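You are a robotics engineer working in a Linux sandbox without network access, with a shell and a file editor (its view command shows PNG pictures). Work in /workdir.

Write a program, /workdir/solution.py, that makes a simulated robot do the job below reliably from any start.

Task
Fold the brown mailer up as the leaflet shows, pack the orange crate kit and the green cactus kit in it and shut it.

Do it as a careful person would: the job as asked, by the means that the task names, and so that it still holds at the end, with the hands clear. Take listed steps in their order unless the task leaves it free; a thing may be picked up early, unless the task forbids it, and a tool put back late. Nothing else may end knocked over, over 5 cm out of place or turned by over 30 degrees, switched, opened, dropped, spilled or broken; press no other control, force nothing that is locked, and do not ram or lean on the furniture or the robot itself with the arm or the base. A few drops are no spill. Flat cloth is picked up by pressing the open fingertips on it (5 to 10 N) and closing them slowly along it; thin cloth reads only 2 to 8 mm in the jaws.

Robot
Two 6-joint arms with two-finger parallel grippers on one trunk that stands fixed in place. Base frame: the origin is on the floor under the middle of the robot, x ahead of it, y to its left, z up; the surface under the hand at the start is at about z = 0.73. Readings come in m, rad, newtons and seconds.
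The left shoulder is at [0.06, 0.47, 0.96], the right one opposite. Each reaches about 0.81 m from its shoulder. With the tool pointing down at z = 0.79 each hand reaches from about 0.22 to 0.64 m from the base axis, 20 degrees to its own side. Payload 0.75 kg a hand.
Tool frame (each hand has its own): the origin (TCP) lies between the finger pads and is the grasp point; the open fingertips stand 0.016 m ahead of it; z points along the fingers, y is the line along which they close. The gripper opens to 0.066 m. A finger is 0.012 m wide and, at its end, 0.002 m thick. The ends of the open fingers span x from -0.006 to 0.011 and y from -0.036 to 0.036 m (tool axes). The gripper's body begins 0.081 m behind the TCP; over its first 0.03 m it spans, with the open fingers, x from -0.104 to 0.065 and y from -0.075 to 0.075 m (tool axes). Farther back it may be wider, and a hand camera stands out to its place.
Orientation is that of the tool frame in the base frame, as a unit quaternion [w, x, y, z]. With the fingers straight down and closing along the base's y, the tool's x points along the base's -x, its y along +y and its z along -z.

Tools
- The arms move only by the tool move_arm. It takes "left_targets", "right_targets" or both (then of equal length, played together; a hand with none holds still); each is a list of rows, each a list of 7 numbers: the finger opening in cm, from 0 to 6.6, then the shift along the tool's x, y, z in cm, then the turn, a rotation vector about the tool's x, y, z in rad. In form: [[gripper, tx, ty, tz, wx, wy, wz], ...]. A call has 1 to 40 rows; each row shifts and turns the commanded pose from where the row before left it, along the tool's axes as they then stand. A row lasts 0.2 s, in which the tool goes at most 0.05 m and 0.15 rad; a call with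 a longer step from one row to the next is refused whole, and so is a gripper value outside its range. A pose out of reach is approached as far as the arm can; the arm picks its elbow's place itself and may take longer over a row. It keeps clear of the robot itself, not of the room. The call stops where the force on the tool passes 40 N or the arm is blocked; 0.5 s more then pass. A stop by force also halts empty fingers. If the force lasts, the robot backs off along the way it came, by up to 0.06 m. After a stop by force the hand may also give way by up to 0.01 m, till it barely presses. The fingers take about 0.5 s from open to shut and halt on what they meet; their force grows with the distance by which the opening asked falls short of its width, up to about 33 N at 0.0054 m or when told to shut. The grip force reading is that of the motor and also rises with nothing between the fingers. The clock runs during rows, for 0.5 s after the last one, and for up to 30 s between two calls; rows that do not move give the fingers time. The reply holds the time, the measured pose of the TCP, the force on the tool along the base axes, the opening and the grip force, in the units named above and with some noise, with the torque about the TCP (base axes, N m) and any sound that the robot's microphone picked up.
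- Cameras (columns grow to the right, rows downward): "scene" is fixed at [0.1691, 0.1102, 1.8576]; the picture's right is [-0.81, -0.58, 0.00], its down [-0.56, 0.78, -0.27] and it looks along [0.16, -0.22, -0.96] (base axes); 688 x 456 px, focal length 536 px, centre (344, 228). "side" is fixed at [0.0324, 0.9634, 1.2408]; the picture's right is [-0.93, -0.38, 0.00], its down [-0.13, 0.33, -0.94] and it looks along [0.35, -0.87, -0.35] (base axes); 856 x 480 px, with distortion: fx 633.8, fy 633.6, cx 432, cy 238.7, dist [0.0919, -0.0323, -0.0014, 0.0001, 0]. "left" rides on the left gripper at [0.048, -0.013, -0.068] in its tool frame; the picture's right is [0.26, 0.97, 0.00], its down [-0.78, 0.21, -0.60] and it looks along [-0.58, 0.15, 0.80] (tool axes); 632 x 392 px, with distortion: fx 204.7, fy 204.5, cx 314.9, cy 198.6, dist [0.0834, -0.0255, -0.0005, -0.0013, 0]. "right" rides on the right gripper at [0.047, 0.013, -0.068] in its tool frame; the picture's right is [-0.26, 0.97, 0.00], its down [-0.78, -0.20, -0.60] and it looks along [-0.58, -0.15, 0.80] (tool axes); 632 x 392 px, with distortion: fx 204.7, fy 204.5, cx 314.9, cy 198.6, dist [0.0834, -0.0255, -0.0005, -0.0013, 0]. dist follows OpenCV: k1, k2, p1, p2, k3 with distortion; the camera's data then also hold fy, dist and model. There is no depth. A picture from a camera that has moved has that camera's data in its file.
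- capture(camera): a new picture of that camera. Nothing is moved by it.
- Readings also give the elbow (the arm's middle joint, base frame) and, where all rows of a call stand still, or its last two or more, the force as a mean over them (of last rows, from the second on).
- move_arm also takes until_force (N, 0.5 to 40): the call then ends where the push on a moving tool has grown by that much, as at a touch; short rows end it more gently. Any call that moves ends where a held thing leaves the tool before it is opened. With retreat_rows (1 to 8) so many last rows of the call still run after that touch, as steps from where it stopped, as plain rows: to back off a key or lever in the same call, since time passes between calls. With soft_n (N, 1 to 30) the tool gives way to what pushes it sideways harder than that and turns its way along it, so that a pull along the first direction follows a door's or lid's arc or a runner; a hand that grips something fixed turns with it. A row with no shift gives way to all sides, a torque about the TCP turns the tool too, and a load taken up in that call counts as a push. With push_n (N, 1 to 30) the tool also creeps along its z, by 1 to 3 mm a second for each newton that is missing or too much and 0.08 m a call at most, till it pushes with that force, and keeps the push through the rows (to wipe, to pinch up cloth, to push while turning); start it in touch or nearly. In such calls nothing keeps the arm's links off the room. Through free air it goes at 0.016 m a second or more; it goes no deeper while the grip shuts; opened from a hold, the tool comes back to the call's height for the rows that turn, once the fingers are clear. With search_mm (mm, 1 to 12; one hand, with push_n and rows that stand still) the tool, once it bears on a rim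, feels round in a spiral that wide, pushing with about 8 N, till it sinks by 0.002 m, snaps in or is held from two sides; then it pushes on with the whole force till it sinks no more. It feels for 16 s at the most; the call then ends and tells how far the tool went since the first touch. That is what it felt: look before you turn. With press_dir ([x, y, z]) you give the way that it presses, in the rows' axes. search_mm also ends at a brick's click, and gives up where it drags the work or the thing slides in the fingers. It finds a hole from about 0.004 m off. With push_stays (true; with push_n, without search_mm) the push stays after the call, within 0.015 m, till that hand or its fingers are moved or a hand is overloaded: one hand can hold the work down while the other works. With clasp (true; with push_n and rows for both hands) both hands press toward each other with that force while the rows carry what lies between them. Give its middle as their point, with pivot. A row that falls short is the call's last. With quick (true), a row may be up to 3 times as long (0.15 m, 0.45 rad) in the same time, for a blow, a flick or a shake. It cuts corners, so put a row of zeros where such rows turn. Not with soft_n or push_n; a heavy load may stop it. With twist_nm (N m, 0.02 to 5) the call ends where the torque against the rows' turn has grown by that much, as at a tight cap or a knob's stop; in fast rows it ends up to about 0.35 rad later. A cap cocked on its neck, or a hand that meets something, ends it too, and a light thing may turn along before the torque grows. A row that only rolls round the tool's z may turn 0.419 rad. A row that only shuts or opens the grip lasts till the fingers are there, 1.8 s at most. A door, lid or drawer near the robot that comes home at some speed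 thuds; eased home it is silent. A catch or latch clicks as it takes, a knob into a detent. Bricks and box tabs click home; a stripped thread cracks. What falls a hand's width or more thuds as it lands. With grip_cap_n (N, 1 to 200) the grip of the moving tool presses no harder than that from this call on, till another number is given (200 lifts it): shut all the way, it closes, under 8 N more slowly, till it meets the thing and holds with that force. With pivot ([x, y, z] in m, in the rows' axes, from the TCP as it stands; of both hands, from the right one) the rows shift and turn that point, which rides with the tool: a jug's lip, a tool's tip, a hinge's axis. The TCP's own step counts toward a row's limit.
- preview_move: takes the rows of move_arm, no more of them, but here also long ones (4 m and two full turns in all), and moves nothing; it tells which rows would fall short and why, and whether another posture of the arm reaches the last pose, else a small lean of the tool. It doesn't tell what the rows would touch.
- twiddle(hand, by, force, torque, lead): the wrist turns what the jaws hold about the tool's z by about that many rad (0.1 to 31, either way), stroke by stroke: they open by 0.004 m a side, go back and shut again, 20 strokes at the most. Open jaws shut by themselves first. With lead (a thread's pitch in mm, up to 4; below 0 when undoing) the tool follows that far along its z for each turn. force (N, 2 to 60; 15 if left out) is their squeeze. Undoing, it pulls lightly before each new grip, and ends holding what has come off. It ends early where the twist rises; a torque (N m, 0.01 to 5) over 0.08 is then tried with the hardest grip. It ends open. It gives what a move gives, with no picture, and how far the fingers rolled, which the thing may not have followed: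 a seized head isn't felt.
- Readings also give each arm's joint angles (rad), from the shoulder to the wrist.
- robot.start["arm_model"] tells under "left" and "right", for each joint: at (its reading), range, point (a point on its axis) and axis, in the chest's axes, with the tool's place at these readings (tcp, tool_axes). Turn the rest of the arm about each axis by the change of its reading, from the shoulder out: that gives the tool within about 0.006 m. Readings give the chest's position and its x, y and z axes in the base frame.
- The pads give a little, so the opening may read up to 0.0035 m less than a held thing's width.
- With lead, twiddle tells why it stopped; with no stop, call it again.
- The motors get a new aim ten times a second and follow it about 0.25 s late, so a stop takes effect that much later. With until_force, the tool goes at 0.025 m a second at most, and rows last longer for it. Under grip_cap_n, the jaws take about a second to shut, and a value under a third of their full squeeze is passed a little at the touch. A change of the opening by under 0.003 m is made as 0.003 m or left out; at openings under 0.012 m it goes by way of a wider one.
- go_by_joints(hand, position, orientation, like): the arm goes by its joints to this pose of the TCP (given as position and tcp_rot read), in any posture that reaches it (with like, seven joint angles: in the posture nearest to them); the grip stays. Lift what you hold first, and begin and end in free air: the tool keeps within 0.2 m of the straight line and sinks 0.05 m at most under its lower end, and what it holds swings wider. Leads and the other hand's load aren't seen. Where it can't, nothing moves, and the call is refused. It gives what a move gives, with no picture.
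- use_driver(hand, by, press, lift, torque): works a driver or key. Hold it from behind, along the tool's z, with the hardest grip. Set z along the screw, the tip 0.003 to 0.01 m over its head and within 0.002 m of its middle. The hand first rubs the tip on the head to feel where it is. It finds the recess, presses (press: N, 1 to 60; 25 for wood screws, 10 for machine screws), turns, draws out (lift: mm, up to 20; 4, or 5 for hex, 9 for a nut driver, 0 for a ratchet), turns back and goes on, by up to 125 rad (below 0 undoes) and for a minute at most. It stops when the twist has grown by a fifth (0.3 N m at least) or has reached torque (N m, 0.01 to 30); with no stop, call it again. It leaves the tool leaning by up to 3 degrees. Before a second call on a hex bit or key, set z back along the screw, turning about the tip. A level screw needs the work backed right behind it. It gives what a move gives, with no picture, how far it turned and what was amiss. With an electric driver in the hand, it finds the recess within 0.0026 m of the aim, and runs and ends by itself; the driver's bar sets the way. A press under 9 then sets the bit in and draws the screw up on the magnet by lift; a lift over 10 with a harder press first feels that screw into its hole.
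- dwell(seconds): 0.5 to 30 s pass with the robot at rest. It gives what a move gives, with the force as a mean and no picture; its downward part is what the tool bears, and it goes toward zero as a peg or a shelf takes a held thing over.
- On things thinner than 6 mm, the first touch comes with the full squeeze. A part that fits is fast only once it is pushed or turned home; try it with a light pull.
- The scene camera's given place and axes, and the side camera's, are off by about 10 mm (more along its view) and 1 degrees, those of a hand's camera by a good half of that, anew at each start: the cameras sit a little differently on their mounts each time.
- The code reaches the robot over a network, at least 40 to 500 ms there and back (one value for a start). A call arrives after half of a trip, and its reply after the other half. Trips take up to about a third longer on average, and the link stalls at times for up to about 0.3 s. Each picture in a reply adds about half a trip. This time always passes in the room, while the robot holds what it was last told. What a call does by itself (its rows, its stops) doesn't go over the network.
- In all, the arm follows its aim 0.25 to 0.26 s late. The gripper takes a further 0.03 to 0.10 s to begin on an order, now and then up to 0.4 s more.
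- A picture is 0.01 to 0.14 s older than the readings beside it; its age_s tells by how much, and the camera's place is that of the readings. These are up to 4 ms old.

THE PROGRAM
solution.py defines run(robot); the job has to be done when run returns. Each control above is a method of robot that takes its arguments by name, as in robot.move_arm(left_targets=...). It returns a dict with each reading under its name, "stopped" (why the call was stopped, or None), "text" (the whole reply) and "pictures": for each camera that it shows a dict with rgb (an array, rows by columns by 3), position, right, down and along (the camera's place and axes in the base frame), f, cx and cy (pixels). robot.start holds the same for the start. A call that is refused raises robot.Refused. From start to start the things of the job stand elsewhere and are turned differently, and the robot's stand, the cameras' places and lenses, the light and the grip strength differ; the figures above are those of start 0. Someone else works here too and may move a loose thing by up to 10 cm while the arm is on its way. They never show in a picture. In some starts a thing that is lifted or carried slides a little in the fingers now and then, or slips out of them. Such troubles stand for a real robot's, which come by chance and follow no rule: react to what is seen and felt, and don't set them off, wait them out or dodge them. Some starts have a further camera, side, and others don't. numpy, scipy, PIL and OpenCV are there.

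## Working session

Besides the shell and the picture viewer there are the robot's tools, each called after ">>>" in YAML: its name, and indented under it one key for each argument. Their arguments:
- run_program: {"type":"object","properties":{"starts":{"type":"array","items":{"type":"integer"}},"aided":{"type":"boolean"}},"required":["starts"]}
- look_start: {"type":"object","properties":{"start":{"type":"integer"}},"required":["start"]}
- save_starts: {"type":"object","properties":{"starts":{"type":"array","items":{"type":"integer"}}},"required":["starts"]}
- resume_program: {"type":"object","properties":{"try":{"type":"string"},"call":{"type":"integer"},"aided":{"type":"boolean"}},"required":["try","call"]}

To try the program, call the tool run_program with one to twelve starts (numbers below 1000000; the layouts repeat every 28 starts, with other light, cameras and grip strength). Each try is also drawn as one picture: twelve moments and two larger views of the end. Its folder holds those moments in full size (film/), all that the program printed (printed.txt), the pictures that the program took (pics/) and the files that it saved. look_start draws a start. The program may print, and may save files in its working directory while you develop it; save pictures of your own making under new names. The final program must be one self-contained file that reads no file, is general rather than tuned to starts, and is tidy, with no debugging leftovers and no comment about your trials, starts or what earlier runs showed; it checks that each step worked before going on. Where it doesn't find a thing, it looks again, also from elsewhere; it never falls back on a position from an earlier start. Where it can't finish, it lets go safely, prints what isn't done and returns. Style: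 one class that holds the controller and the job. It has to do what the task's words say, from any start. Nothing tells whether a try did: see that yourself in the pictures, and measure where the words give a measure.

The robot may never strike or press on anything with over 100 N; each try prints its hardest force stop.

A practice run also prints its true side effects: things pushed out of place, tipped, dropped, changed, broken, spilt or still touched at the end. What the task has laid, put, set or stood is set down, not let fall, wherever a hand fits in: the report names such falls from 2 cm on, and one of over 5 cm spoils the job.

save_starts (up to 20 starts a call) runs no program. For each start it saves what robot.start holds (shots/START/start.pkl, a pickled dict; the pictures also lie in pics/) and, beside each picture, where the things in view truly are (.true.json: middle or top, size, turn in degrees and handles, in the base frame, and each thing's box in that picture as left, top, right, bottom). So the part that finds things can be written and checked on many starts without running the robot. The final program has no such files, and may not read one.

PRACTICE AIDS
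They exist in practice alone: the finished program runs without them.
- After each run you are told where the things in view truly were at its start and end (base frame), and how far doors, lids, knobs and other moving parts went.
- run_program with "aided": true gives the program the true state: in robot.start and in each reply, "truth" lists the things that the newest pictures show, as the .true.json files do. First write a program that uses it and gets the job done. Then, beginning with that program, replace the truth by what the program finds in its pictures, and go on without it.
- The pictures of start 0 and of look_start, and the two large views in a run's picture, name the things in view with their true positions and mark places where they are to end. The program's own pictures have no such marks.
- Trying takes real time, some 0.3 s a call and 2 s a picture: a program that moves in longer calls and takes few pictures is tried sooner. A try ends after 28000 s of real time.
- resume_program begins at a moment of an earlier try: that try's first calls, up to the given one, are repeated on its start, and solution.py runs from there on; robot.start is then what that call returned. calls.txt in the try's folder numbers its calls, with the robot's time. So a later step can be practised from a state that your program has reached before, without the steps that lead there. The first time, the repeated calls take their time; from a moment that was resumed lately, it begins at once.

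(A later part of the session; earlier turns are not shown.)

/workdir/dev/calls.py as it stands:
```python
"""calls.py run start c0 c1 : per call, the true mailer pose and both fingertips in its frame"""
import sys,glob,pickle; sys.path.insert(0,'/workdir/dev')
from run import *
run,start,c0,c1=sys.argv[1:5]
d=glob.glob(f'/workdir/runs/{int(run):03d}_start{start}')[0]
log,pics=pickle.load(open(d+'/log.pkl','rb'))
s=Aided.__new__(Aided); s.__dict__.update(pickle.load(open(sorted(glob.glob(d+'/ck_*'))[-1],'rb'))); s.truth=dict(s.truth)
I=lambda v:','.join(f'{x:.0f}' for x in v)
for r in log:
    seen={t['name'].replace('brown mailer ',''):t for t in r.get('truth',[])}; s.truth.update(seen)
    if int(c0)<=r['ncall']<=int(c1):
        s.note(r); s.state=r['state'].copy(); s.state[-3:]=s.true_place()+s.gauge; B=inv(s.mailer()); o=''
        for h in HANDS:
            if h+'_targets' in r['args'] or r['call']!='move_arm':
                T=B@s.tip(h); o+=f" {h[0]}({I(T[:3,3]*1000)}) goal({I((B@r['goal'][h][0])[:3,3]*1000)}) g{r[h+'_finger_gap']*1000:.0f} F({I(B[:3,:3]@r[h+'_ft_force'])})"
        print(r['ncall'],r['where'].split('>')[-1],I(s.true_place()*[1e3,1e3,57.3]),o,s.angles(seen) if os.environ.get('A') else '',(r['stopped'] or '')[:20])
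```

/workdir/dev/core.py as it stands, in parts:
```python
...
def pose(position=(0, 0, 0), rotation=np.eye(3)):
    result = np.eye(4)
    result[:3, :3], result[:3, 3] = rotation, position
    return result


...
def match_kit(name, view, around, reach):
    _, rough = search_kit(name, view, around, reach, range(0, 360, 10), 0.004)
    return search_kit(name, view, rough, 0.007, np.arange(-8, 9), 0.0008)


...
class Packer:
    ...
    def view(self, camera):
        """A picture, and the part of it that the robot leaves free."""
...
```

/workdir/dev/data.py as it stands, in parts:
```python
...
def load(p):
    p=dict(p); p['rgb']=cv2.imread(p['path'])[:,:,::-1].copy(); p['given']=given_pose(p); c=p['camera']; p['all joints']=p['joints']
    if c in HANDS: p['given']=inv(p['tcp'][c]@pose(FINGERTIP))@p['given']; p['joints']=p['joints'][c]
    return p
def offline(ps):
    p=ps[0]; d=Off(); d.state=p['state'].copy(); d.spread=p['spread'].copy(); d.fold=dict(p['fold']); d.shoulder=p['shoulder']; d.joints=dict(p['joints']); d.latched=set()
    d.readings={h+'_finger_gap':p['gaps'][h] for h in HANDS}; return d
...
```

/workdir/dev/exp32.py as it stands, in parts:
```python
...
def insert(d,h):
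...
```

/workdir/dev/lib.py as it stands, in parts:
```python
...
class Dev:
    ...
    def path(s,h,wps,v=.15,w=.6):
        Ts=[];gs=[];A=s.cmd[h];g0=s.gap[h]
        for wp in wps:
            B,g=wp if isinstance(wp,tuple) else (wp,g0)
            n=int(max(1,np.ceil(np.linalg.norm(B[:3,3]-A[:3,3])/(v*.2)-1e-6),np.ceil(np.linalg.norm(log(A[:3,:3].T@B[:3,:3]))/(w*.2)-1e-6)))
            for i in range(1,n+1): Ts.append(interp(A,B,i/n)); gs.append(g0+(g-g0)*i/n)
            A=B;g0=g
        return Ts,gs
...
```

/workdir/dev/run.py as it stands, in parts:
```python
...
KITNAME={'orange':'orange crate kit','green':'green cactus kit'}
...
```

```bash
cd /workdir && cat dev/pics.py dev/looks.py; cat src/d_edges.py | sed -n 1,212p
```

```text
"""python3 dev/pics.py run start camera look... : one camera's pictures of these looks, 3 in a row (optionally cropped: CROP=x0,y0,x1,y1)"""
import sys,os,pickle,glob,cv2,numpy as np
d=glob.glob(f'/workdir/runs/{int(sys.argv[1]):03d}_start{sys.argv[2]}')[0]; log,pics=pickle.load(open(d+'/log.pkl','rb')); ims=[]
for n in map(int,sys.argv[4:]):
    for p in pics:
        if p['look']==n and p['names'] is not None and p['camera'] in sys.argv[3]:
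            i=cv2.imread(d+'/'+p['file'])
            if 'CROP' in os.environ: a,b,c,e=map(int,os.environ['CROP'].split(',')); i=i[b:e,a:c]
            i=cv2.resize(i,(440,int(i.shape[0]*440/i.shape[1])),interpolation=cv2.INTER_AREA if i.shape[1]>440 else cv2.INTER_CUBIC); cv2.putText(i,str(n),(5,20),0,.6,(0,0,255),2); ims.append(i)
H=max(i.shape[0] for i in ims); ims=[np.pad(i,((0,H-i.shape[0]),(0,0),(0,0))) for i in ims]
while len(ims)%3: ims.append(ims[0]*0)
cv2.imwrite('/workdir/tmp/a.png',np.vstack([np.hstack(ims[i:i+3]) for i in range(0,len(ims),3)]))
"""python3 dev/looks.py run start look... : the pictures of these looks, one row each"""
import sys,pickle,glob,cv2,numpy as np
d=glob.glob(f'/workdir/runs/{int(sys.argv[1]):03d}_start{sys.argv[2]}')[0]; log,pics=pickle.load(open(d+'/log.pkl','rb')); rows=[]
for n in map(int,sys.argv[3:]):
    r=[cv2.imread(d+'/'+p['file']) for p in pics if p['look']==n and p['names'] is not None]
    r=[cv2.resize(i,(int(i.shape[1]*310/i.shape[0]),310),interpolation=cv2.INTER_AREA) for i in r]; r=np.hstack(r); rows.append(np.pad(r,((0,0),(0,max(0,1500-r.shape[1])),(0,0)))[:,:1500])
cv2.imwrite('/workdir/tmp/a.png',np.vstack(rows))
# Following the mailer as it is folded: the edges of its panels are matched with those in the pictures.
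# A shape is the mailer's x, y and yaw, then each panel's angle on its crease (rad), in this order.
NAMES = list(PANELS)
LABELS = np.argmax([painted([panel[3]]) for panel in PANELS.values()] + [np.full(GRID.shape[:2], 0.4)], 0)
PARENTS = np.array([NAMES.index(parent or "floor") for parent, *_ in PANELS.values()])
DIRECTIONS, EDGE_STEP = 16, 0.005
# How far a crease can turn either way, by the last word of its panel's name.
RANGE = {"front": (0, 130), "back": (0, 110), "lid": (-35, 96), "tuck": (-10, 120), "outer": (0, 96), "top": (0, 95),
         "inner": (0, 110), "ear": (-60, 120), "wing": (-25, 120)}


def make_edges():
    """Points on both rims of every panel's free edges: the panel, the point, the edge's direction, the way out."""
    rows = []
    for number, (name, (parent, point, axis, _)) in enumerate(PANELS.items()):
        outline = corners(name, 0)
        for a, b in zip(outline, np.roll(outline, -1, 0)):
            if parent and norm(np.cross([a, b] - mm(*point, 0), np.r_[axis, 0])) < 0.001:
                continue
            along, count = unit(b - a), int(norm(b - a) / EDGE_STEP + 0.5)
            out = np.cross(along, [0, 0, 1])
            out *= np.sign(out @ (a - outline.mean(0)))
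            for share in (np.arange(count) + 0.5) / max(count, 1):
                rows += [(number, a + share * (b - a) + [0, 0, z], along, out) for z in (0, CARD)]
    return [np.array(column) for column in zip(*rows)]


OWNER, EDGE, ALONG, OUTWARD = make_edges()


def shape_frames(shapes):
    """For each shape, the frames of all panels."""
    frames = np.tile(np.eye(4), (len(shapes), len(NAMES), 1, 1))
    frames[:, 0, :3, :3] = Rotation.from_rotvec(np.outer(shapes[:, 2], [0, 0, 1])).as_matrix()
    frames[:, 0, :2, 3], frames[:, 0, 2, 3] = shapes[:, :2], TABLE
    for number, (parent, point, axis, _) in list(enumerate(PANELS.values()))[1:]:
        swing = frames[:, number]
        swing[:, :3, :3] = Rotation.from_rotvec(np.outer(shapes[:, 2 + number], np.r_[axis, 0])).as_matrix()
        swing[:, :3, 3] = mm(*point, 1.5) - swing[:, :3, :3] @ mm(*point, 1.5)
        frames[:, number] = frames[:, NAMES.index(parent)] @ swing
    return frames


def placed(frames, chosen, points):
    """The chosen ones of the edges' points, where each shape's frames put them."""
    mine = frames[:, OWNER[chosen]]
    return np.einsum("knij,nj->kni", mine[..., :3, :3], points[chosen]) + mine[..., :3, 3]


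def in_sight(frames, chosen):
    """Which edge points no panel hides; the frames are given in the camera's."""
    back = inv(frames)
    eyes = back[..., :3, 3]
    sight = eyes[:, OWNER[chosen]] - EDGE[chosen]
    points = placed(frames, chosen, EDGE)
    clear = (sight[..., 2] * (EDGE[chosen, 2] - CARD / 2) > 0) | (np.sum(sight * OUTWARD[chosen], -1) > 0)
    for number in range(len(NAMES)):
        here = points @ back[:, number, :3, :3].transpose(0, 2, 1) + eyes[:, number, None]
        depth, height = here[..., 2] - CARD / 2, eyes[:, number, None, 2] - CARD / 2
        crossing = here + (eyes[:, number, None] - here) * (depth / (depth - height + 1e-9))[..., None]
        column, row = np.moveaxis(np.clip((crossing - GRID[0, 0])[..., :2] / CELL + 0.5, 0, np.subtract(LABELS.shape[::-1], 1)), -1, 0)
        clear &= (depth * height > 0) | (LABELS[row.astype(int), column.astype(int)] != number) | (OWNER[chosen] == number)
    return clear & (points[..., 2] > 0.02)


def edge_maps(seen):
    """For each direction, how clearly an edge with that normal runs through each pixel."""
    span = np.dstack(np.meshgrid(*2 * [np.arange(-5.0, 6)]))
    normals = [ray(180 * k / DIRECTIONS) for k in range(DIRECTIONS)]
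    power = 0
    for channel, width, least in ((1, 0.65, 0.014), (0, 1.3, 0.004)):
        slopes, image = [], seen[..., channel].copy()
        for normal in normals:
            across, along = span @ normal, span @ [-normal[1], normal[0]]
            kernel = across * np.exp(-(across / width) ** 2 / 2 - (along / 2.6) ** 2 / 2)
            slopes.append(cv2.filter2D(image, -1, kernel / np.sum(kernel * across)) ** 2)
        grain = np.median(np.max(slopes, 0)[::4, ::4][seen[::4, ::4, 2] > 0].tolist() + [0])
        clutter = [blur(slopes[k - DIRECTIONS // 2], 3) for k in range(DIRECTIONS)]
        power = power + np.array(slopes) / np.float32(least ** 2 + 6 * grain + 3 * np.array(clutter))
    maps, best = [], power.max(0)
    for plane, normal in zip(power, normals):
        beside = [cv2.warpAffine(plane, np.c_[np.eye(2), step * normal], plane.shape[::-1]) for step in (-1, 1)]
        maps.append((plane >= np.maximum(*beside)) * (plane > 0.7 * best) * plane / (plane + 1))
    return np.array(maps, np.float32)


def with_edges(view):
    """A view with its edges, sharp and softened, and with how far its camera may be off."""
    width, slack = (2.2, mm(1.2, 1.2, 1.2, 4, 4, 4)) if view["camera"] in HANDS else (1.0, mm(0.8, 0.8, 0.8, 0.1, 0.1, 0.1))
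    sharp = edge_maps(features(view["rgb"])) * view["free"]
    soft = [np.minimum(blur(plane, width) * 2.5 * width, 1) for plane in sharp]
    soft = np.array([(plane - 0.7 * blur(plane, 6) - 0.1) * view["free"] for plane in soft])
    return dict(view, sharp=sharp, soft=soft, width=width, slack=slack)


def look_up(maps, at, normal=None):
    """Values at pixels; of a stack of edge maps, from the one for this normal."""
    column, row = (np.clip(at[..., i] + 0.5, 0, maps.shape[-1 - i] - 1).astype(int) for i in (0, 1))
    if normal is None:
        return maps[row, column]
    direction = np.round(np.arctan2(normal[..., 1], normal[..., 0]) / np.pi * DIRECTIONS).astype(int)
    return maps[direction % DIRECTIONS, row, column]


def project(view, frames, chosen):
    """Pixels of edge points, the edges' normals there, and how much each point is worth."""
    frames = view["back"] @ frames
    at = pixels(view, placed(frames, chosen, EDGE))
    step = pixels(view, placed(frames, chosen, EDGE + EDGE_STEP * ALONG)) - at
    length = norm(step, axis=-1) + 1e-6
    return at, step[..., ::-1] * [1, -1] / length[..., None], np.minimum(length / 6, 1)


def shown(view, shape):
    """The edge points that should show in a view."""
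    frames, every = shape_frames(shape[None]), np.arange(len(EDGE))
    return every[in_sight(view["back"] @ frames, every)[0]]


def surprise(deviation):
    return 2 * np.log1p(np.square(deviation) / 2)


def search_place(views, shape, trust, shift, swing):
    """The shape at its best place within a shift and a swing; `trust` weighs the panels' edges."""
    coarse = 1 + (shift > 0.02) + (shift > 0.06)
    span = np.linspace(-1, 1, 2 * int(shift / 0.002 / coarse) + 1)
    shifts = np.dstack(np.meshgrid(span, span, 0)).reshape(-1, 3)
    every = [shown(view, shape)[::2 * coarse - 1] for view in views]
    maps = [view["soft"] if coarse == 1 else np.array([blur(plane, 0.7 * coarse * view["width"]) * coarse ** 2
                                                       for plane in view["soft"]]) for view in views]
    best = (-np.inf, shape)
    for share in np.linspace(-1, 1, 2 * int(swing / 0.015 / coarse) + 1):
        turned = shape + np.eye(len(shape))[2] * share * swing
        frames, score = shape_frames(turned[None]), -surprise(3 * np.hypot(norm(shifts, axis=1), share))
        for view, chosen, soft in zip(views, every, maps):
            _, normal, worth = project(view, frames, chosen)
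            points = placed(view["back"] @ frames, chosen, EDGE) + shift * shifts[:, None] @ view["back"][:3, :3].T
            score = score + look_up(soft, pixels(view, points), normal) @ (worth[0] * trust[OWNER[chosen]])
        if score.max() > best[0]:
            best = score.max(), turned + np.r_[shift * shifts[score.argmax(), :2], np.zeros(len(shape) - 2)]
    return best[1]


def search_angle(views, shape, number, angles, cost, trust):
    """The shape with one crease at the best of these angles; `trust` weighs the panels' edges."""
    shapes = np.tile(shape, (len(angles), 1))
    shapes[:, 2 + number] = angles
    frames, chosen = shape_frames(shapes), np.flatnonzero(trust[OWNER] > 0)
    score = -cost - 1e3 * (placed(frames, chosen, EDGE)[..., 2].min(1) < TABLE - 0.004)
    for view in views:
        at, normal, worth = project(view, frames, chosen)
        worth = worth * in_sight(view["back"] @ frames, chosen) * trust[OWNER[chosen]]
        score = score + np.sum(look_up(view["soft"], at, normal) * worth, 1)
    return shapes[score.argmax()]


def refine(views, shape, expected, spread, widths):
    """Draws a shape onto the edges nearest to its own; each camera may give a little too."""
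    count, reach = len(shape), np.arange(-7.0, 8)
    slack = np.concatenate([view["slack"] for view in views])
    nudges = np.zeros(len(slack))
    every = [shown(view, shape) for view in views]
    for width in widths:
        frames = shape_frames(shape + np.vstack([np.zeros(count), 1e-5 * np.eye(count)]))
        offset = np.r_[expected - shape, -nudges]
        prior = 1 / (np.r_[spread, slack] ** 2 + offset ** 2 / 4)
        information, pull = np.diag(prior), prior * offset
        for i, (view, chosen) in enumerate(zip(views, every)):
            own_part = slice(6 * i, 6 * i + 6)
            backs = [nudge(nudges[own_part] + step) @ view["back"] for step in np.vstack([np.zeros(6), 1e-5 * np.eye(6)])]
            at, normal, worth = project(dict(view, back=backs[0]), frames, chosen)
            moved = pixels(view, placed(np.array(backs)[1:, None] @ frames[0], chosen, EDGE))
            slopes = np.sum((np.vstack([at[1:], moved]) - at[0]) * normal[0], -1).T / 1e-5
            jacobian = np.zeros((len(chosen), len(pull)))
            jacobian[:, :count], jacobian[:, count:][:, own_part] = slopes[:, :count], slopes[:, count:]
            found = look_up(view["sharp"], at[0] + reach[:, None, None] * normal[0], normal[0]).T
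            found = found * np.exp(-(reach / (width * view["width"])) ** 2 / 2)
            total = found.sum(1) + 1e-6
            weight = 0.4 * worth[0] * total / (total + 0.4) * look_up(view["free"], at[0])
            information += jacobian.T @ (jacobian * weight[:, None])
            pull += jacobian.T @ (weight * (found @ reach) / total)
        step = np.linalg.solve(information, pull)
        shape, nudges = shape + step[:count], nudges + step[count:]
    return shape


def likeness_of(views, shape):
    """How much better than by chance a shape's edges show in the views."""
    frames, size, found = shape_frames(shape[None]), 20, 0
    for view in views:
        chosen = shown(view, shape)
        at, normal, worth = project(view, frames, chosen)
        size += np.sum(worth * look_up(view["free"], at))
        found += np.sum(worth * look_up(view["soft"], at, normal))
    return found / size


def fit_shape(views, shape, expected, slack):
    """From about the right place, finds the creases one by one from the floor outward, then fits all together."""
    spread, shape = np.r_[0.02, 0.02, 0.2, rad(slack[1:])], np.r_[shape[:3], expected[3:]]
    for again in (False, True):
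        for number in np.flatnonzero(slack > 1):
            angles = np.arange(*RANGE[NAMES[number].split()[-1]], 1.5)
            off = (angles - np.degrees(expected[2 + number])) / slack[number]
            near = (np.abs(off) < np.abs(off).min() + 5) | (slack[number] > 4)
            trust = (PARENTS == number) * np.where(again | (slack < 4), 1, 0.2) + np.eye(len(NAMES))[number]
            shape = search_angle(views, shape, number, rad(angles[near]), surprise(off[near]), trust)
        if not again:
            shape = search_place(views, shape, np.ones(len(NAMES)), 0.0081, rad(4))
        shape = refine(views, shape, expected, spread, (1.2, 1, 0.8, 0.6) if again else (1.4, 1.2))
    return shape
```

```bash
cd /workdir && python3 dev/looks.py 111 195 44 45 46; cat dev/trk.py
```

```text
"""trk.py run:start[:look,look] ... : the tracker on recorded looks; prints errors above thresholds"""
import sys; sys.path.insert(0,'/workdir/dev')
from data import *
GAUGE={133:(-.4,-6.1),123:(1.5,-1.3)}
def setup(ps,run,start):
    d=offline(ps); by={p['camera']:p for p in ps}
    def cap(c):
        p=load(by[c]); p['seen']=features(p['rgb']); return p
    d.capture=cap; d.unsure=ps[0].get('unsure',(.015,rad(6)) if 'press_blank' in ps[0]['where'] else UNSURE)
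    d.latched=ps[0].get('latched',{h for h in HANDS if d.fold[h+' inner']>90 and d.fold[h+' top']>70})
    return d
def one(a):
    run,start,k,ps=a; d=setup(ps,run,start); R=np.random.default_rng(k); J=float(os.environ.get('JIT',0))
    for n in ps[0]['names'] if J else ():
        if n!='floor' and not d.latched or n in('lid','tuck') or 'wing' in n or(n.split()[0] not in d.latched and ' ' in n): d.fold[n]=max(d.fold[n]+J*R.choice([-1,1])*(.3 if 'top' in n else 1),RANGE[n.split()[-1]][0])
    if J: d.state[-3:]+=R.uniform(-1,1,3)*[.007,.007,.06]
    if os.environ.get('FAR'): d.state[-3:]+=R.uniform(-1,1,3)*[.08,.08,.5]
    f0=dict(d.fold); s0=d.state[-3:].copy(); t=time.process_time()
    place,T=truth(ps); views=[with_edges(d.view(c)) for c in('scene','left','right')]; d.track(views,ps[0]['names'])
    if place is None: return f'{run}:{k} no truth',None,{}
    g=np.r_[ps[0].get('gauge',np.array(GAUGE.get(start,(0,0)))/1000)[:2],0]
    e=d.state[-3:]-g-place; e0=s0-g-place; e=np.r_[e[:2]*1000,np.degrees(wrap(e[2]))]; e0=np.r_[e0[:2]*1000,np.degrees(wrap(e0[2]))]
    A={n:d.fold[n]-v for n,v in T.items()}
    bad=' '.join(f"{SHORT[n]}{'*' if n in ps[0]['names'] else ''}:{f0[n]:.0f}>{d.fold[n]:.0f}({T[n]:.0f})" for n in T if abs(A[n])>(2.5 if n in('front','back') else 6))
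    if len(sys.argv)==2 and sys.argv[1].count(':')==2:
        ims=[]
        for v in views:
            sc=v['camera']=='scene'; raw,im=overlay(d,v,2.2 if sc else 1,(632,392),both=False)
            if not sc:
                c=pixels(v,apply(v['back']@d.mailer(),np.array((0,.02,.04)))); raw,im=overlay(d,v,1,(632,392),both=False,at=(316,196))
            ims.append(im)
        cv2.imwrite(f'/workdir/tmp/trk{k}.png',np.hstack(ims))
    return f"{run}:{k} {ps[0]['where'].split('>')[-1].split(':')[0][:11]} {e0.round(0).astype(int)}>{e} q{d.likeness:.2f} {bad}",e,A
if __name__=='__main__':
    import multiprocessing as mp
    jobs=[]
    for a in sys.argv[1:]:
        run,start,*ks=a.split(':'); L,_=looks(run,start)
        if ks and '-' in ks[0]: lo,hi=map(int,ks[0].split('-')); ks=[k for k in L if lo<=k<=hi]
        else: ks=list(map(int,ks[0].split(','))) if ks else list(L)
        jobs+=[(run,int(start),k,L[k]) for k in ks]
    t=time.time(); R=mp.Pool(2).map(one,jobs,1); lim=float(os.environ.get('LIM',0))
    for l,e,A in R:
        if e is None or max(abs(e)*[1,1,2])>=lim or '(' in l: print(l)
    E=np.array([e for _,e,_ in R if e is not None]); print('n',len(E),'median',np.median(E,0),'mad',np.median(abs(E-np.median(E,0)),0),f'{(time.time()-t)*2/len(R):.1f}s each')
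    if len(sys.argv)==2 and sys.argv[1].count(':')==2 and len(jobs)<5: cv2.imwrite('/workdir/tmp/a.png',cv2.resize(np.vstack([cv2.imread(f'/workdir/tmp/trk{j[2]}.png') for j in jobs]),None,fx=.84,fy=.84,interpolation=cv2.INTER_AREA))
```

View /workdir/tmp/a.png

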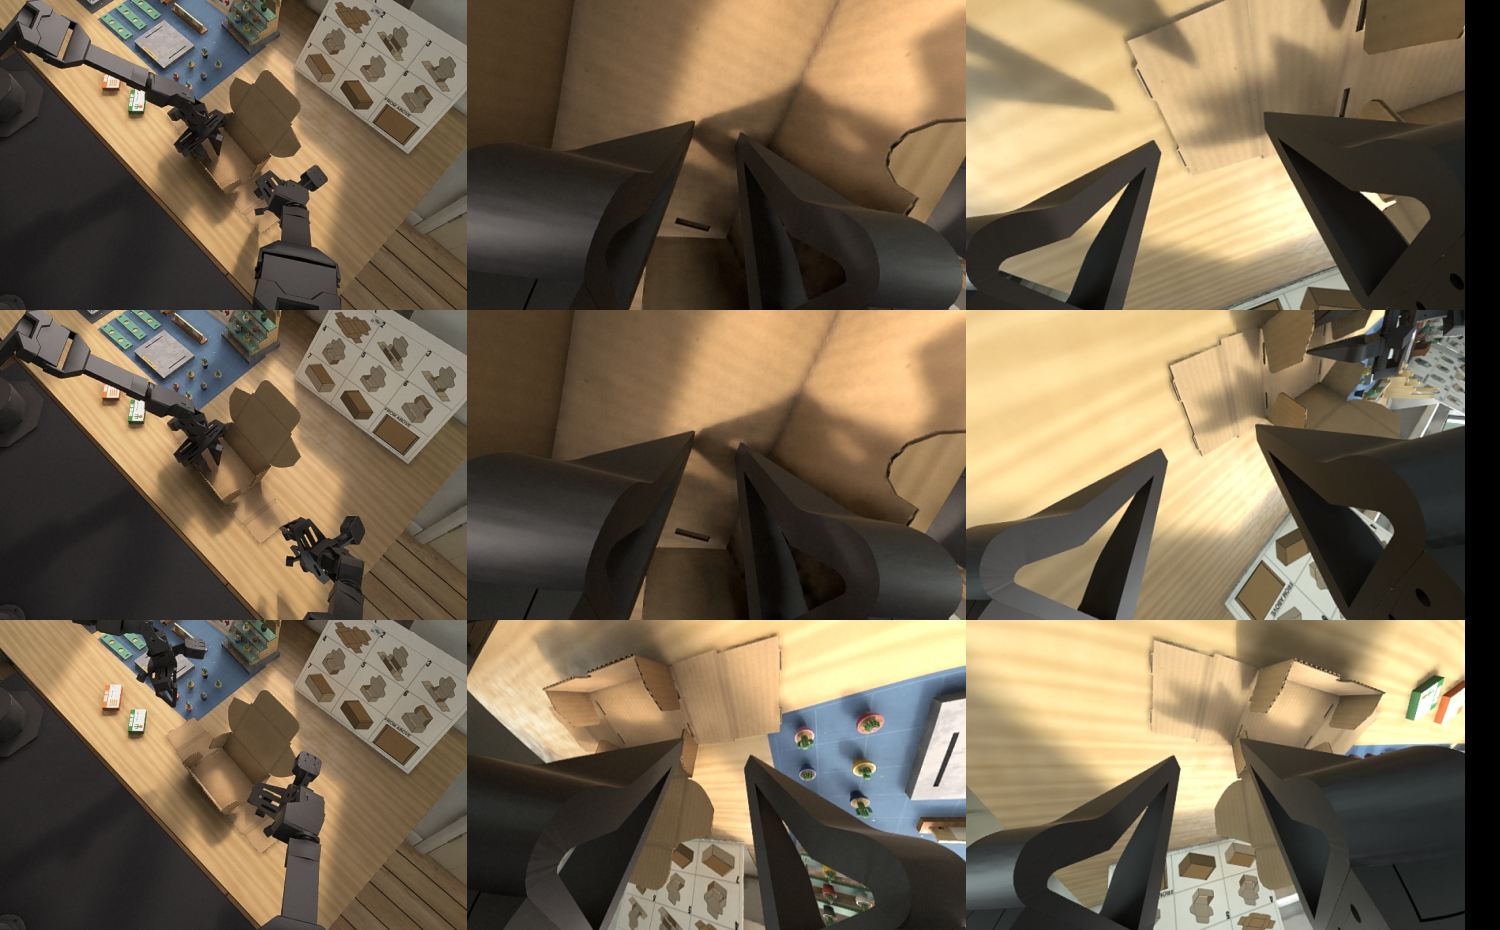

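```bash
cd /workdir && W=170 dev/LG 111 189 'lfe|lbe|rfe|rbe|L|rw' | sed -n '/== 11/,$p' | grep -vE "rocked|opened|^   hoped" | cut -c1-150 | head -62; cat src/e_labels.py
```

```text
== 11 fold the right side wall (call 277, 574s, real cpu 80s)
282 look34 hold_floor>hold:1079 q0.27  | 406,-54,-101 F=76 B=59
290 look35 hold_floor>drag:1110 q0.28 B~57 | 399,-28,-102 F=76 B=60
295 look36 raise_side>pry:1133 q0.25  | 399,-28,-102 F=76 B=60
297   squeezed le-3,-0,1 g25.5 re-2,2,1 g66.1 | 399,-27,-101 F=76 B=60
306 look37 raise_side:1667 q0.27  | 400,-21,-100 F=76 B=60 ro=33 rt=4 ri=19
309   twist le-9,-1,1 g25.8 re0,3,1 g2.5 | 400,-21,-100 F=76 B=60 ro=5 rt=86 ri=9
316 look38 hold_upright:1713 q0.22  | 404,-20,-101 tilt1 F=76 ro=31 rt=47 ri=8
323   front le-0,1,-5 g38.1 re1,5,3 g2.5 | 405,-20,-101 tilt1 F=90 B=60 ro=33 rt=45 ri=8
327 look39 hold_upright:1713 q0.21  | 405,-20,-101 tilt1 B=60 ro=33 rt=45 ri=8
330   back le-3,-2,-2 g2.2 re1,7,4 g2.5 | 407,-19,-101 tilt2 F=90 B=92 ro=30 rt=47 ri=8
336 look40 let_side_go:1697 q0.25 rt~58 ri~-3 | 408,-18,-101 F=90 B=92 ro=26 rt=44 ri=14
338   closed le-5,-3,-2 g2.0 re-1,-0,1 g57.4 | 408,-17,-100 B=92 ro=62 rt=67 ri=24
339   up le-6,-3,-2 g2.2 re1,0,1 g58.2 | 403,-10,-105 B=92 ro=81 rt=60 ri=26
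340   in le-6,-3,-2 g2.0 re-2,-1,-2 g37.8 [o88.1 t62.3 tab 55.4,10.1] | 403,-10,-105 F=88 B=91 ro=88 rt=62 ri=93
341   in le-5,-4,-1 g2.2 re-1,-0,-3 g14.3 [o90.1 t67.5 tab 81.4,2.7] | 403,-12,-104 F=88 B=91 ro=90 rt=68 ri=112
344   clamped le-2,-6,-2 g2.2 re1,1,-2 g9.0 [o90.0 t68.0 tab 81.5,2.6] | 402,-18,-102 F=88 B=91 ro=90 rt=68 ri=112
351   clamped le-3,-6,-2 g2.0 re-0,0,-0 g9.0 [o90.0 t69.7 tab 81.4,2.4] | 403,-18,-101 F=88 B=91 ro=90 rt=70 ri=110
358   clamped le-2,-6,-2 g2.0 re0,0,-0 g9.0 [o89.8 t75.1 tab 81.6,1.8] | 403,-19,-101 F=88 B=91 ro=90 rt=75 ri=105
365   clamped le-3,-6,-2 g2.0 re-0,0,-0 g9.0 [o89.8 t77.5 tab 81.5,1.5] | 404,-19,-100 F=88 B=91 ro=90 rt=78 ri=103
   TEXT latch>rock:1782 heard: click, click
380 look41 fold_side:1865 q0.29  | 405,-19,-101 F=88 B=91 ro=90 rt=79 ri=100
383   clamped le-3,-1,-1 g40.9 re-0,0,0 g8.4 CLICK | 405,-19,-101 F=88 B=91 ro=90 rt=80 ri=100
391 look42 fold_side:1870 q0.30 F~89 B~91 | 401,-28,-90 ro=90 rt=80 ri=100
== 12 fold the left side wall (call 392, 785s, real cpu 100s)
397 look43 hold_floor>hold:1079 q0.27  | 401,-28,-90 F=88 B=91 ro=90 rt=80 ri=100
403 look44 raise_side>pry:1133 q0.27  | 399,-30,-91 F=88 B=89 ro=90 rt=79 ri=100
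405   squeezed le1,1,-0 g66.1 re0,2,2 g25.5 | 399,-30,-91 F=88 B=89 ro=90 rt=79 ri=100
414 look45 raise_side:1667 q0.27 lo~36 | 400,-31,-92 F=88 B=89 li=19 ro=90 rt=79 ri=100
417   twist le-0,2,1 g2.5 re0,3,2 g25.5 | 400,-31,-92 F=88 B=89 lo=6 lt=80 li=14 ro=90 rt=79 ri=100
424 look46 let_side_go:1697 q0.27  | 400,-31,-92 F=88 B=89 lo=28 lt=41 li=14 ro=90 rt=79 ri=100
426   closed le1,0,0 g57.1 re0,3,2 g25.5 | 400,-31,-92 F=88 lo=77 lt=53 li=21 ro=90 rt=79 ri=100
427   up le-1,2,-2 g57.7 re0,3,2 g25.5 | 400,-31,-92 F=88 B=89 lo=90 lt=55 li=23 ro=90 rt=79 ri=100
428   in le-1,1,-3 g37.5 re0,3,2 g25.5 [o90.3 t99.4 tab 48.6,7.4] | 400,-31,-92 F=88 B=89 lo=90 lt=99 li=50 ro=90 rt=79 ri=100
429   in le0,0,-2 g16.5 re0,3,2 g25.5 [o89.2 t76.0 tab 70.8,2.8] | 400,-31,-92 F=88 B=89 lo=89 lt=76 li=95 ro=90 rt=79 ri=100
432   clamped le-0,0,-0 g9.0 re-0,3,2 g25.5 [o89.9 t70.8 tab 81.5,2.3] | 400,-30,-92 F=88 B=89 lo=90 lt=71 li=109 ro=90 rt=79 ri=100
   TEXT latch>rock:1782 heard: click, click
445 look47 fold_side:1865 q0.31  | 399,-31,-92 F=89 B=89 lo=90 lt=80 li=99 rt=79
448   clamped le0,0,-0 g8.4 re-2,-1,2 g40.3 CLICK | 398,-27,-93 F=89 B=89 lo=90 lt=80 li=100 rt=79 ri=100
456 look48 fold_side:1870 q0.30 F~91 B~88 | 371,-6,-90 lo=90 lt=80 li=99 ro=90 rt=79 ri=100
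== 13 pack the orange kit (call 457, 907s, real cpu 113s)
   locate_kit orange [ 387. -126.] err [  41.9 -539.9] tilt 0
460   mishap: the orange kit is not where it was le-3,-0,-0 g40.3 re-7,4,15 g65.0 CLICK | 375,-2,-90 F=89 B=89 lo=90 lt=80 ro=90 rt=88 ri=92
469 look51  q0.31  | 375,-1,-90 lo=90 lt=80 li=99 ro=90 rt=88 ri=92
   locate_kit orange [ 381. -120.] err [  35.5 -533.5] tilt 0
472   mishap: the orange kit is not where it was le1,2,2 g40.3 re-6,2,14 g65.0 CLICK | 378,3,-90 F=89 B=89 lo=90 lt=80 ro=90 rt=92 ri=88
481 look54  q0.30 rt~81 ri~98 | 378,4,-90 lo=90 lt=80 li=99 ro=90 rt=92 ri=88
   locate_kit orange [ 374. -114.] err [  28.3 -527.9] tilt 0
484   mishap: the orange kit is not where it was le1,1,-1 g39.8 re-8,5,14 g64.4 CLICK | 382,10,-90 F=89 B=89 lo=90 lt=80 ro=90 rt=94 ri=86
493 look57  q0.31 rt~81 ri~98 | 382,12,-90 lo=90 lt=80 li=99 ro=90 rt=93 ri=86
497 look58 bring_box>hold_rim:1882 q0.30 rt~81 | 382,12,-90 F=89 B=89 lo=90 lt=80 li=99 rt=93
505 look59 bring_box>drag:1110 q0.26 rt~82 | 361,-19,-90 tilt1 F=89 B=89 lo=90 lt=80 li=99 ro=90 rt=93
   locate_kit orange [ 376. -139.] err [  30.7 -552.7] tilt 0
510   mishap: the orange kit is not where it was le0,0,2 g40.9 re-7,4,14 g64.1 CLICK | 365,-15,-90 F=89 B=89 lo=90 lt=80 ro=90 rt=94 ri=86
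GAVE UP could not pack the orange kit: the orange kit is not where it was
# A kit: its length, width and height (m), and its place across the box (mm). Its frame lies under its middle, y along it.
KITS = {"orange": (0.085, 0.050, 0.017, 27), "green": (0.075, 0.045, 0.018, -29)}
# Its top face, painted in patches: from and to in shares of its width, then of its length, and the colour.
WHITE, WOOD = (230, 228, 220), (175, 148, 108)
PRINT = {"orange": [(-0.5, -0.2, -0.5, 0.5, (222, 108, 45)), (-0.45, -0.25, -0.25, 0.25, (228, 175, 140)),
                    (-0.07, 0.4, -0.44, -0.15, (220, 182, 132))],
         "green": [(-0.5, -0.2, -0.5, 0.5, (65, 150, 72)), (-0.45, -0.25, -0.28, 0.28, (150, 195, 150)),
                   (-0.12, 0.2, -0.4, -0.19, (140, 185, 135)), (0.23, 0.43, -0.37, -0.23, (215, 115, 65))]}


def hues(name, rgb):
    """How much each pixel has of a kit's colour, and of white."""
    red, green, blue = cv2.split(np.log(rgb.astype(np.float32) + 15))
    colour = red - green - 0.17 if name == "orange" else green - np.maximum(red, blue) + 0.02
    return [np.clip(colour, 0, 0.35), np.minimum(np.minimum(red, green), blue) - 5]


def label(name, cell, yaw):
    """A kit's top face with a rim of table, turned by this yaw, and the cells that it covers."""
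    length, width = KITS[name][:2]
    span = np.arange(-int(0.057 / cell), int(0.057 / cell) + 1) * cell
    across, along = np.moveaxis(np.dstack(np.meshgrid(span, span)) @ turn(2, yaw)[:2, :2] / [width, length], -1, 0)

    def cover(left, right, near, far):
        return (np.clip(np.minimum(across - left, right - across) * width / cell + 0.5, 0, 1)
                * np.clip(np.minimum(along - near, far - along) * length / cell + 0.5, 0, 1))[..., None]

    image = np.array(WOOD, float)
    for *patch, colour in [(-0.5, 0.5, -0.5, 0.5, WHITE)] + PRINT[name]:
        image = image + cover(*patch) * (colour - image)
    return hues(name, image), cover(-0.6, 0.6, -0.56, 0.56)[..., 0].astype(np.float32)


def search_kit(name, view, around, reach, yaws, cell):
    """Best match of a kit in the plane of the pose `around`, within reach of it: how alike it is, and its pose."""
    def total(image, kernel):
        return cv2.matchTemplate(image, kernel, cv2.TM_CCORR)

    half = int(0.057 / cell)
    span = np.arange(-half - int(reach / cell), half + int(reach / cell) + 1) * cell
    points = apply(view["back"] @ around, np.dstack(np.meshgrid(span, span, KITS[name][2])))
    at = pixels(view, points)
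    softness = np.median(norm(np.diff(at, axis=0), axis=-1)) / 2.5
    valid = (sample(view["free"], at) * (points[..., 2] > 0.02)).astype(np.float32)
    layers = [layer * valid for layer in hues(name, sample(blur(view["rgb"], np.clip(softness, 0.3, 2)), at))]
    best = (-np.inf, 0, 0, 0)
    for yaw in yaws:
        models, mask = label(name, cell, yaw)
        count, score = total(valid, mask) + 1, 1
        for layer, model in zip(layers, models):
            model = (model - np.sum(model * mask) / mask.sum()) * mask
            mean, whole = total(layer, mask) / count, np.sum(model ** 2)
            varied = np.maximum(total(layer ** 2, mask) - count * mean ** 2, 0) + 0.1 * whole
            score = score * np.maximum(total(layer, model) - mean * total(valid, model), 0) / np.sqrt(varied * whole)
        _, peak, _, (column, row) = cv2.minMaxLoc(score)
        best = max(best, (peak, span[column + half], span[row + half], yaw))
    return best[0], around @ pose([*best[1:3], 0], turn(2, best[3]))


def match_kit(name, view, around, reach):
    _, rough = search_kit(name, view, around, reach, range(0, 360, 10), 0.004)
    return search_kit(name, view, rough, 0.007, np.arange(-8, 9), 0.0008)
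```

```bash
cd /workdir && cat dev/data.py | head -30; cat > dev/kitlik.py <<'E'
import sys; sys.path.insert(0,'/workdir/dev')
from data import *
import multiprocessing as mp
def one(a):
    run,s,p=a; d=offline([p]); d.capture=lambda c:load(p); v=d.view(p['camera']); n=p['names'][0]; t=p['truth'].get(KITNAME[n])
    if 'find_kit' in p['where'] :
        if not t: return s,'f?'
        l,k=match_kit(n,v,pose([*t['centre'][:2],TABLE]),.04)
    else: l,k=match_kit(n,v,pose([.42,.12,TABLE]),.42)
    ok=t and norm(k[:2,3]-t['centre'][:2])<.02
    return s,f"{'F' if 'find_kit' in p['where'] else ''}{n[0]}{p['camera'][0]}{l*100:.0f}{'' if ok else 'X'}"
jobs=[]
for s in sys.argv[2:]:
    L,P=pickle.load(open(f'/workdir/runs/{sys.argv[1]}_start{s}/log.pkl','rb'))
    for p in P:
        p['dir']=f'/workdir/runs/{sys.argv[1]}_start{s}'; p['path']=p['dir']+'/'+p['file']
        if p['names'] and p['names'][0] in KITS: jobs.append((sys.argv[1],s,p))
R=mp.Pool(2).map(one,jobs,1)
for s in sys.argv[2:]: print(s,*[r for a,r in R if a==s])
E
```

```text
"""recorded looks, for work on the tracker"""
import sys; sys.path.insert(0,'/workdir/dev')
from run import *
class Off(Packer):
    def __init__(s): pass
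def looks(run,start):
    d=glob.glob(f'/workdir/runs/{int(run):03d}_start{start}')[0]; log,pics=pickle.load(open(d+'/log.pkl','rb')); out={}
    for p in pics:
        p['path']=d+'/'+p['file']
        if p['names'] is not None and not(p['names'] and p['names'][0] in KITS): out.setdefault(p['look'],[]).append(p)
    return out,pics
def load(p):
    p=dict(p); p['rgb']=cv2.imread(p['path'])[:,:,::-1].copy(); p['given']=given_pose(p); c=p['camera']; p['all joints']=p['joints']
    if c in HANDS: p['given']=inv(p['tcp'][c]@pose(FINGERTIP))@p['given']; p['joints']=p['joints'][c]
    return p
def offline(ps):
    p=ps[0]; d=Off(); d.state=p['state'].copy(); d.spread=p['spread'].copy(); d.fold=dict(p['fold']); d.shoulder=p['shoulder']; d.joints=dict(p['joints']); d.latched=set()
    d.readings={h+'_finger_gap':p['gaps'][h] for h in HANDS}; return d
def truth(ps):
    T={}
    for p in ps: T.update(p['truth'])
    m=T.get('brown mailer'); place=np.array([*m['centre'][:2],rad(m['yaw'])]) if m else None
    return place,{n:T[l]['now'] for n,l in LONG.items() if l in T}
def overlay(d,p,zoom=3,size=(700,460),centre=(0,.02,.04),both=True,cam=None,at=None):
    cam=inv(d.camera_pose(p)) if cam is None else cam; c=pixels(p,apply(cam@d.mailer(),np.array(centre))) if at is None else at
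    M=np.array([[zoom,0,size[0]/2-zoom*c[0]],[0,zoom,size[1]/2-zoom*c[1]]]); im=cv2.warpAffine(p['rgb'][:,:,::-1].copy(),M,size,flags=cv2.INTER_CUBIC); raw=im.copy()
    for n,F in panel_frames(d.fold).items():
        for z,col in((.003,(0,255,0)),(0,(255,0,0)))[:1+both]:
            o=corners(n,z); o=np.vstack([np.linspace(a,b,int(norm(a-b)/.006)+2) for a,b in zip(o,np.roll(o,-1,0))])
            X=apply(cam@d.mailer()@F,o)
```

```bash
cd /workdir && time python3 dev/kitlik.py 111 168 173 175 177 178 179 180 189 192 195; grep "_kit " runs/111_start1{73,75,77,80,92}/log.txt | sed -E 's/.*start//; s/.log.txt: +/ /; s/locate_kit/L/; s/find_kit/F/; s/ +/ /g' | head -60 | awk '{printf "%s; ", $0} END{print ""}'
```

```text
168 os60 gs45 os60 Fol77 os17X ol75 gs45 Fgl70 gs12X gl69
173 os56 gs50 os56 Fol76 os19X ol75 gs49 Fgl47 gs48 Fgl48 gs48 Fgl49 gs47 Fgl49 gs46 Fgl48 gs48 Fgl45 gs48 Fgl52 gs40
175 os45 gs30 os45 Fol74 os24X ol65 gs30 Fgl40 gs31 Fgl63 gs16X gl60
177 os45 gs54 gs54 Fgl70 gs11X gl69 os45 Fol43 os45 gs12X gl50 gs12X gl50 os45 Fol43 os46 gs12X gl50 gs12X gl50 os45 Fol43 os45 gs12X gl50 gs12X gl50 os45 Fol43
178 os45 gs53 gs53 Fgl64 gs12X gl65 os44 Fol70 os18X ol60
179 os57 gs36 os58 Fol70 os16X ol70 gs36 Fgl69 gs17 gl64
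180 os53 gs49 gs49 Fgl67 gs8X gl65 os53 For30X os54 Fol56 os55 For30 os58 Fol72 os17X ol71
189 os54 gs12X gl54 gs12X gl51 os54 Fol75 os6X ol61 os29X For0X os28X For0X os28X For0X os28X For0X
192 os48 gs47 gs47 Fgl67 gs20X gl66 os48 Fol47 os51 Fol75 os12X ol64
195 os39 gs40 gs40 Fgl62 gs41 os39 For70 os57 Fol75 os37
173 L orange [608. 169.] err [2.3 0.1] tilt 0; 173 L green [595. 53.] err [-0. -0.8] tilt 0; 173 L orange [608. 169.] err [2.3 0.1] tilt 0; 173 F orange [608. 167.] err [ 2.2 -2.2] tilt 0; 173 L orange [341. 287.] err [ 2.5 -0.1] tilt 0; 173 L green [595. 53.] err [-0. -0.8] tilt 0; 173 F green [596. 52.] err [ 1.3 -2.1] tilt 0; 173 L green [607. 71.] err [ 1. -0.4] tilt 0; 173 F green [608. 69.] err [ 2.3 -1.7] tilt 0; 173 L green [619. 87.] err [ 1. -1.4] tilt 0; 173 F green [620. 86.] err [ 2. -1.9] tilt 0; 173 L green [628. 102.] err [ 0.5 -0.7] tilt 0; 173 F green [629. 101.] err [ 1.6 -2.1] tilt 0; 173 L green [640. 117.] err [ 1.3 -0.3] tilt 0; 173 F green [641. 115.] err [ 2.2 -1.8] tilt 0; 173 L green [637. 142.] err [ 1.8 -0.8] tilt 0; 173 F green [636. 141.] err [ 1.6 -1.6] tilt 0; 173 L green [636. 166.] err [ 0.1 -1.9] tilt 0; 173 F green [637. 166.] err [ 1.6 -2.5] tilt 0; 173 L green [344. 406.] err [ 1.7 -1.3] tilt 0; 175 L orange [368. 167.] err [-2.3 1.5] tilt 0; 175 L green [650. 200.] err [-3. 2.9] tilt 0; 175 L orange [368. 167.] err [-2.3 1.5] tilt 0; 175 F orange [369. 167.] err [-1.5 1.2] tilt 0; 175 L orange [347. 294.] err [-2.7 1.1] tilt 0; 175 L green [649. 200.] err [-3.7 2.4] tilt 0; 175 F green [653. 199.] err [0.2 1.3] tilt 0; 175 L green [634. 237.] err [-3.6 3.7] tilt 0; 175 F green [635. 236.] err [-2.4 2.4] tilt 0; 175 L green [349. 405.] err [-1.8 1.7] tilt 0; 177 L orange [645. 105.] err [-2.7 -1.3] tilt 0; 177 L green [532.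 88.] err [-0.2 -0.4] tilt 0; 177 L green [532. 88.] err [-0.2 -0.4] tilt 0; 177 F green [534. 87.] err [ 1.3 -1.3] tilt 0; 177 L green [348. 294.] err [ 2.4 -0.6] tilt 0; 177 L orange [645. 105.] err [-2.7 -1.3] tilt 0; 177 F orange [649. 104.] err [ 0.7 -2.4] tilt 0; 177 L orange [645. 105.] err [-2.7 -1.3] tilt 0; 177 L green [347. 296.] err [1.7 1.5] tilt 0; 177 L green [347. 296.] err [1.7 1.5] tilt 0; 177 L orange [645. 105.] err [-2.7 -1.3] tilt 0; 177 F orange [649. 103.] err [ 0.8 -3.2] tilt 0; 177 L orange [645. 105.] err [-2.7 -1.3] tilt 0; 177 L green [347. 296.] err [1.7 1.5] tilt 0; 177 L green [347. 296.] err [1.7 1.5] tilt 0; 177 L orange [645. 105.] err [-2.7 -1.3] tilt 0; 177 F orange [650. 103.] err [ 1.6 -3. ] tilt 0; 177 L orange [645. 105.] err [-2.7 -1.3] tilt 0; 177 L green [347. 296.] err [1.7 1.7] tilt 0; 177 L green [347. 296.] err [1.7 1.7] tilt 0; 177 L orange [645. 105.] err [-2.7 -1.3] tilt 0; 177 F orange [649. 103.] err [ 0.8 -3.2] tilt 0; 180 L orange [562. -2.] err [ 3.7 -1.2] tilt 0; 180 L green [553. 115.] err [ 3.1 -1.4] tilt 0; 180 L green [553. 115.] err [ 3.1 -1.4] tilt 0; 180 F green [553. 114.] err [ 3. -2.2] tilt 0; 180 L green [344. 290.] err [ 5.3 -0.1] tilt 0; 180 L orange [562. -2.] err [ 3.7 -1.2] tilt 0; 180 F orange [548. -17.] err [-10.5 -16.2] tilt 0; 180 L orange [556. 10.] err [ 3.4 -0.8] tilt 0; 
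real	0m30.446s
user	0m58.398s
sys	0m0.317s
```

```bash
cd /workdir && python3 dev/calls.py 111 175 146 160 | sed -E 's/ l\([^)]*\) goal\([^)]*\) g[0-9]+ F\([^)]*\)//' ; grep -A1 "STOPPED lever" runs/111_start175/log.txt | cut -c1-100; python3 - <<'E'
import pickle
L,P=pickle.load(open('/workdir/runs/111_start175/log.pkl','rb'))
print([l['stopped'] for l in L if l.get('stopped')][0])
E
python3 dev/calls.py 111 189 133 139 | sed -E 's/ l\([^)]*\) goal\([^)]*\) g[0-9]+ F\([^)]*\)//'; grep -E "^   [srl]0" runs/111_start178/log.txt | sed -E 's/ +/ /g' | cut -c1-200
```

```text
148 lever_front:1518 385,-54,-92  r(43,-89,5) goal(44,-80,5) g66 F(11,-16,16)  
149 lever_front:1522 394,-54,-91  r(44,-89,2) goal(41,-98,2) g65 F(3,1,17)  
150 lever_front:1524 392,-53,-91  r(45,-90,1) goal(42,-96,2) g60 F(4,-2,19)  
151 lever_front:1526 392,-53,-91  r(45,-86,15) goal(43,-91,15) g59 F(16,-11,27)  
152 lever_front:1527 394,-53,-91  r(44,-93,1) goal(42,-98,2) g66 F(-8,7,9)  
153 lever_front:1524 389,-53,-91  r(45,-90,2) goal(42,-93,2) g58 F(1,2,11)  
154 lever_front:1526 394,-52,-92  r(46,-93,9) goal(45,-89,19) g60 F(-6,3,1)  stopped in row 7 (ri
155 lever_front:1526 392,-52,-92  r(45,-86,14) goal(45,-87,19) g41 F(12,-10,24)  
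156 lever_front:1527 396,-50,-92  r(46,-101,2) goal(47,-99,2) g66 F(-10,5,8)  
157 lever_front:1524 391,-53,-92  r(45,-95,2) goal(44,-94,2) g51 F(-2,3,9)  
158 lever_front:1526 395,-50,-93  r(46,-88,15) goal(49,-86,17) g42 F(12,-11,25)  
159 lever_front:1527 398,-50,-93  r(46,-103,1) goal(49,-101,2) g66 F(-9,3,9)  
160 lever_front:1529 397,-52,-93  r(50,-106,50) goal(47,-108,52) g65 F(-6,5,-4)  
   STOPPED lever_front:1526 stopped in row 7 (right hand): the force on the tool passed its limit at
   hoped 0.31 unchanged 0.31
stopped in row 7 (right hand): the force on the tool passed its limit at 40 N (the readings are from after the stop); the commanded pose is now the measured one
134 lever_front:1518 385,-53,-92  r(44,-89,6) goal(47,-78,5) g66 F(13,-15,17)  
135 lever_front:1522 385,-53,-92  r(45,-87,2) goal(45,-89,2) g66 F(4,-2,19)  
136 lever_front:1524 384,-53,-92  r(44,-87,2) goal(44,-88,2) g63 F(4,-4,20)  
137 lever_front:1526 385,-53,-92  r(44,-85,16) goal(45,-85,16) g60 F(13,-10,25)  
138 lever_front:1527 386,-53,-92  r(43,-92,2) goal(45,-90,2) g66 F(-6,2,12)  
139 lever_front:1524 384,-53,-92  r(44,-89,2) goal(44,-88,2) g59 F(-4,3,12)  
 s0.48 r0.38 r0.19 r0.32 r0.21 r0.44 r0.65 l0.15 l0.06 l0.09 l0.03 l0.28 l0.44 r0.19 r0.21 l0.18 l0.06 l0.06 l0.0423 29s calibrated le3,-7,-8 g65.9 re2,-6,1 g65.9 | 407,25,167 
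 s0.39 r0.34 r0.19 r0.36 r0.25 r0.40 r0.75 l0.19 l0.06 l0.05 l0.11 l0.17 l0.56 r0.19 l0.24 l0.12 l0.21 l0.22 l0.2942 58s calibrated le-2,-3,-1 g65.9 re-0,1,1 g65.9 | 407,25,167 
 s0.35 r0.45 r0.29 r0.40 r0.38 r0.43 r0.50 l0.31 l0.27 l0.31 l0.37 l0.43 l0.48173 256s calibrated le-1,2,-2 g65.8 re-0,-1,0 g65.8 | 337,-43,-93 
```

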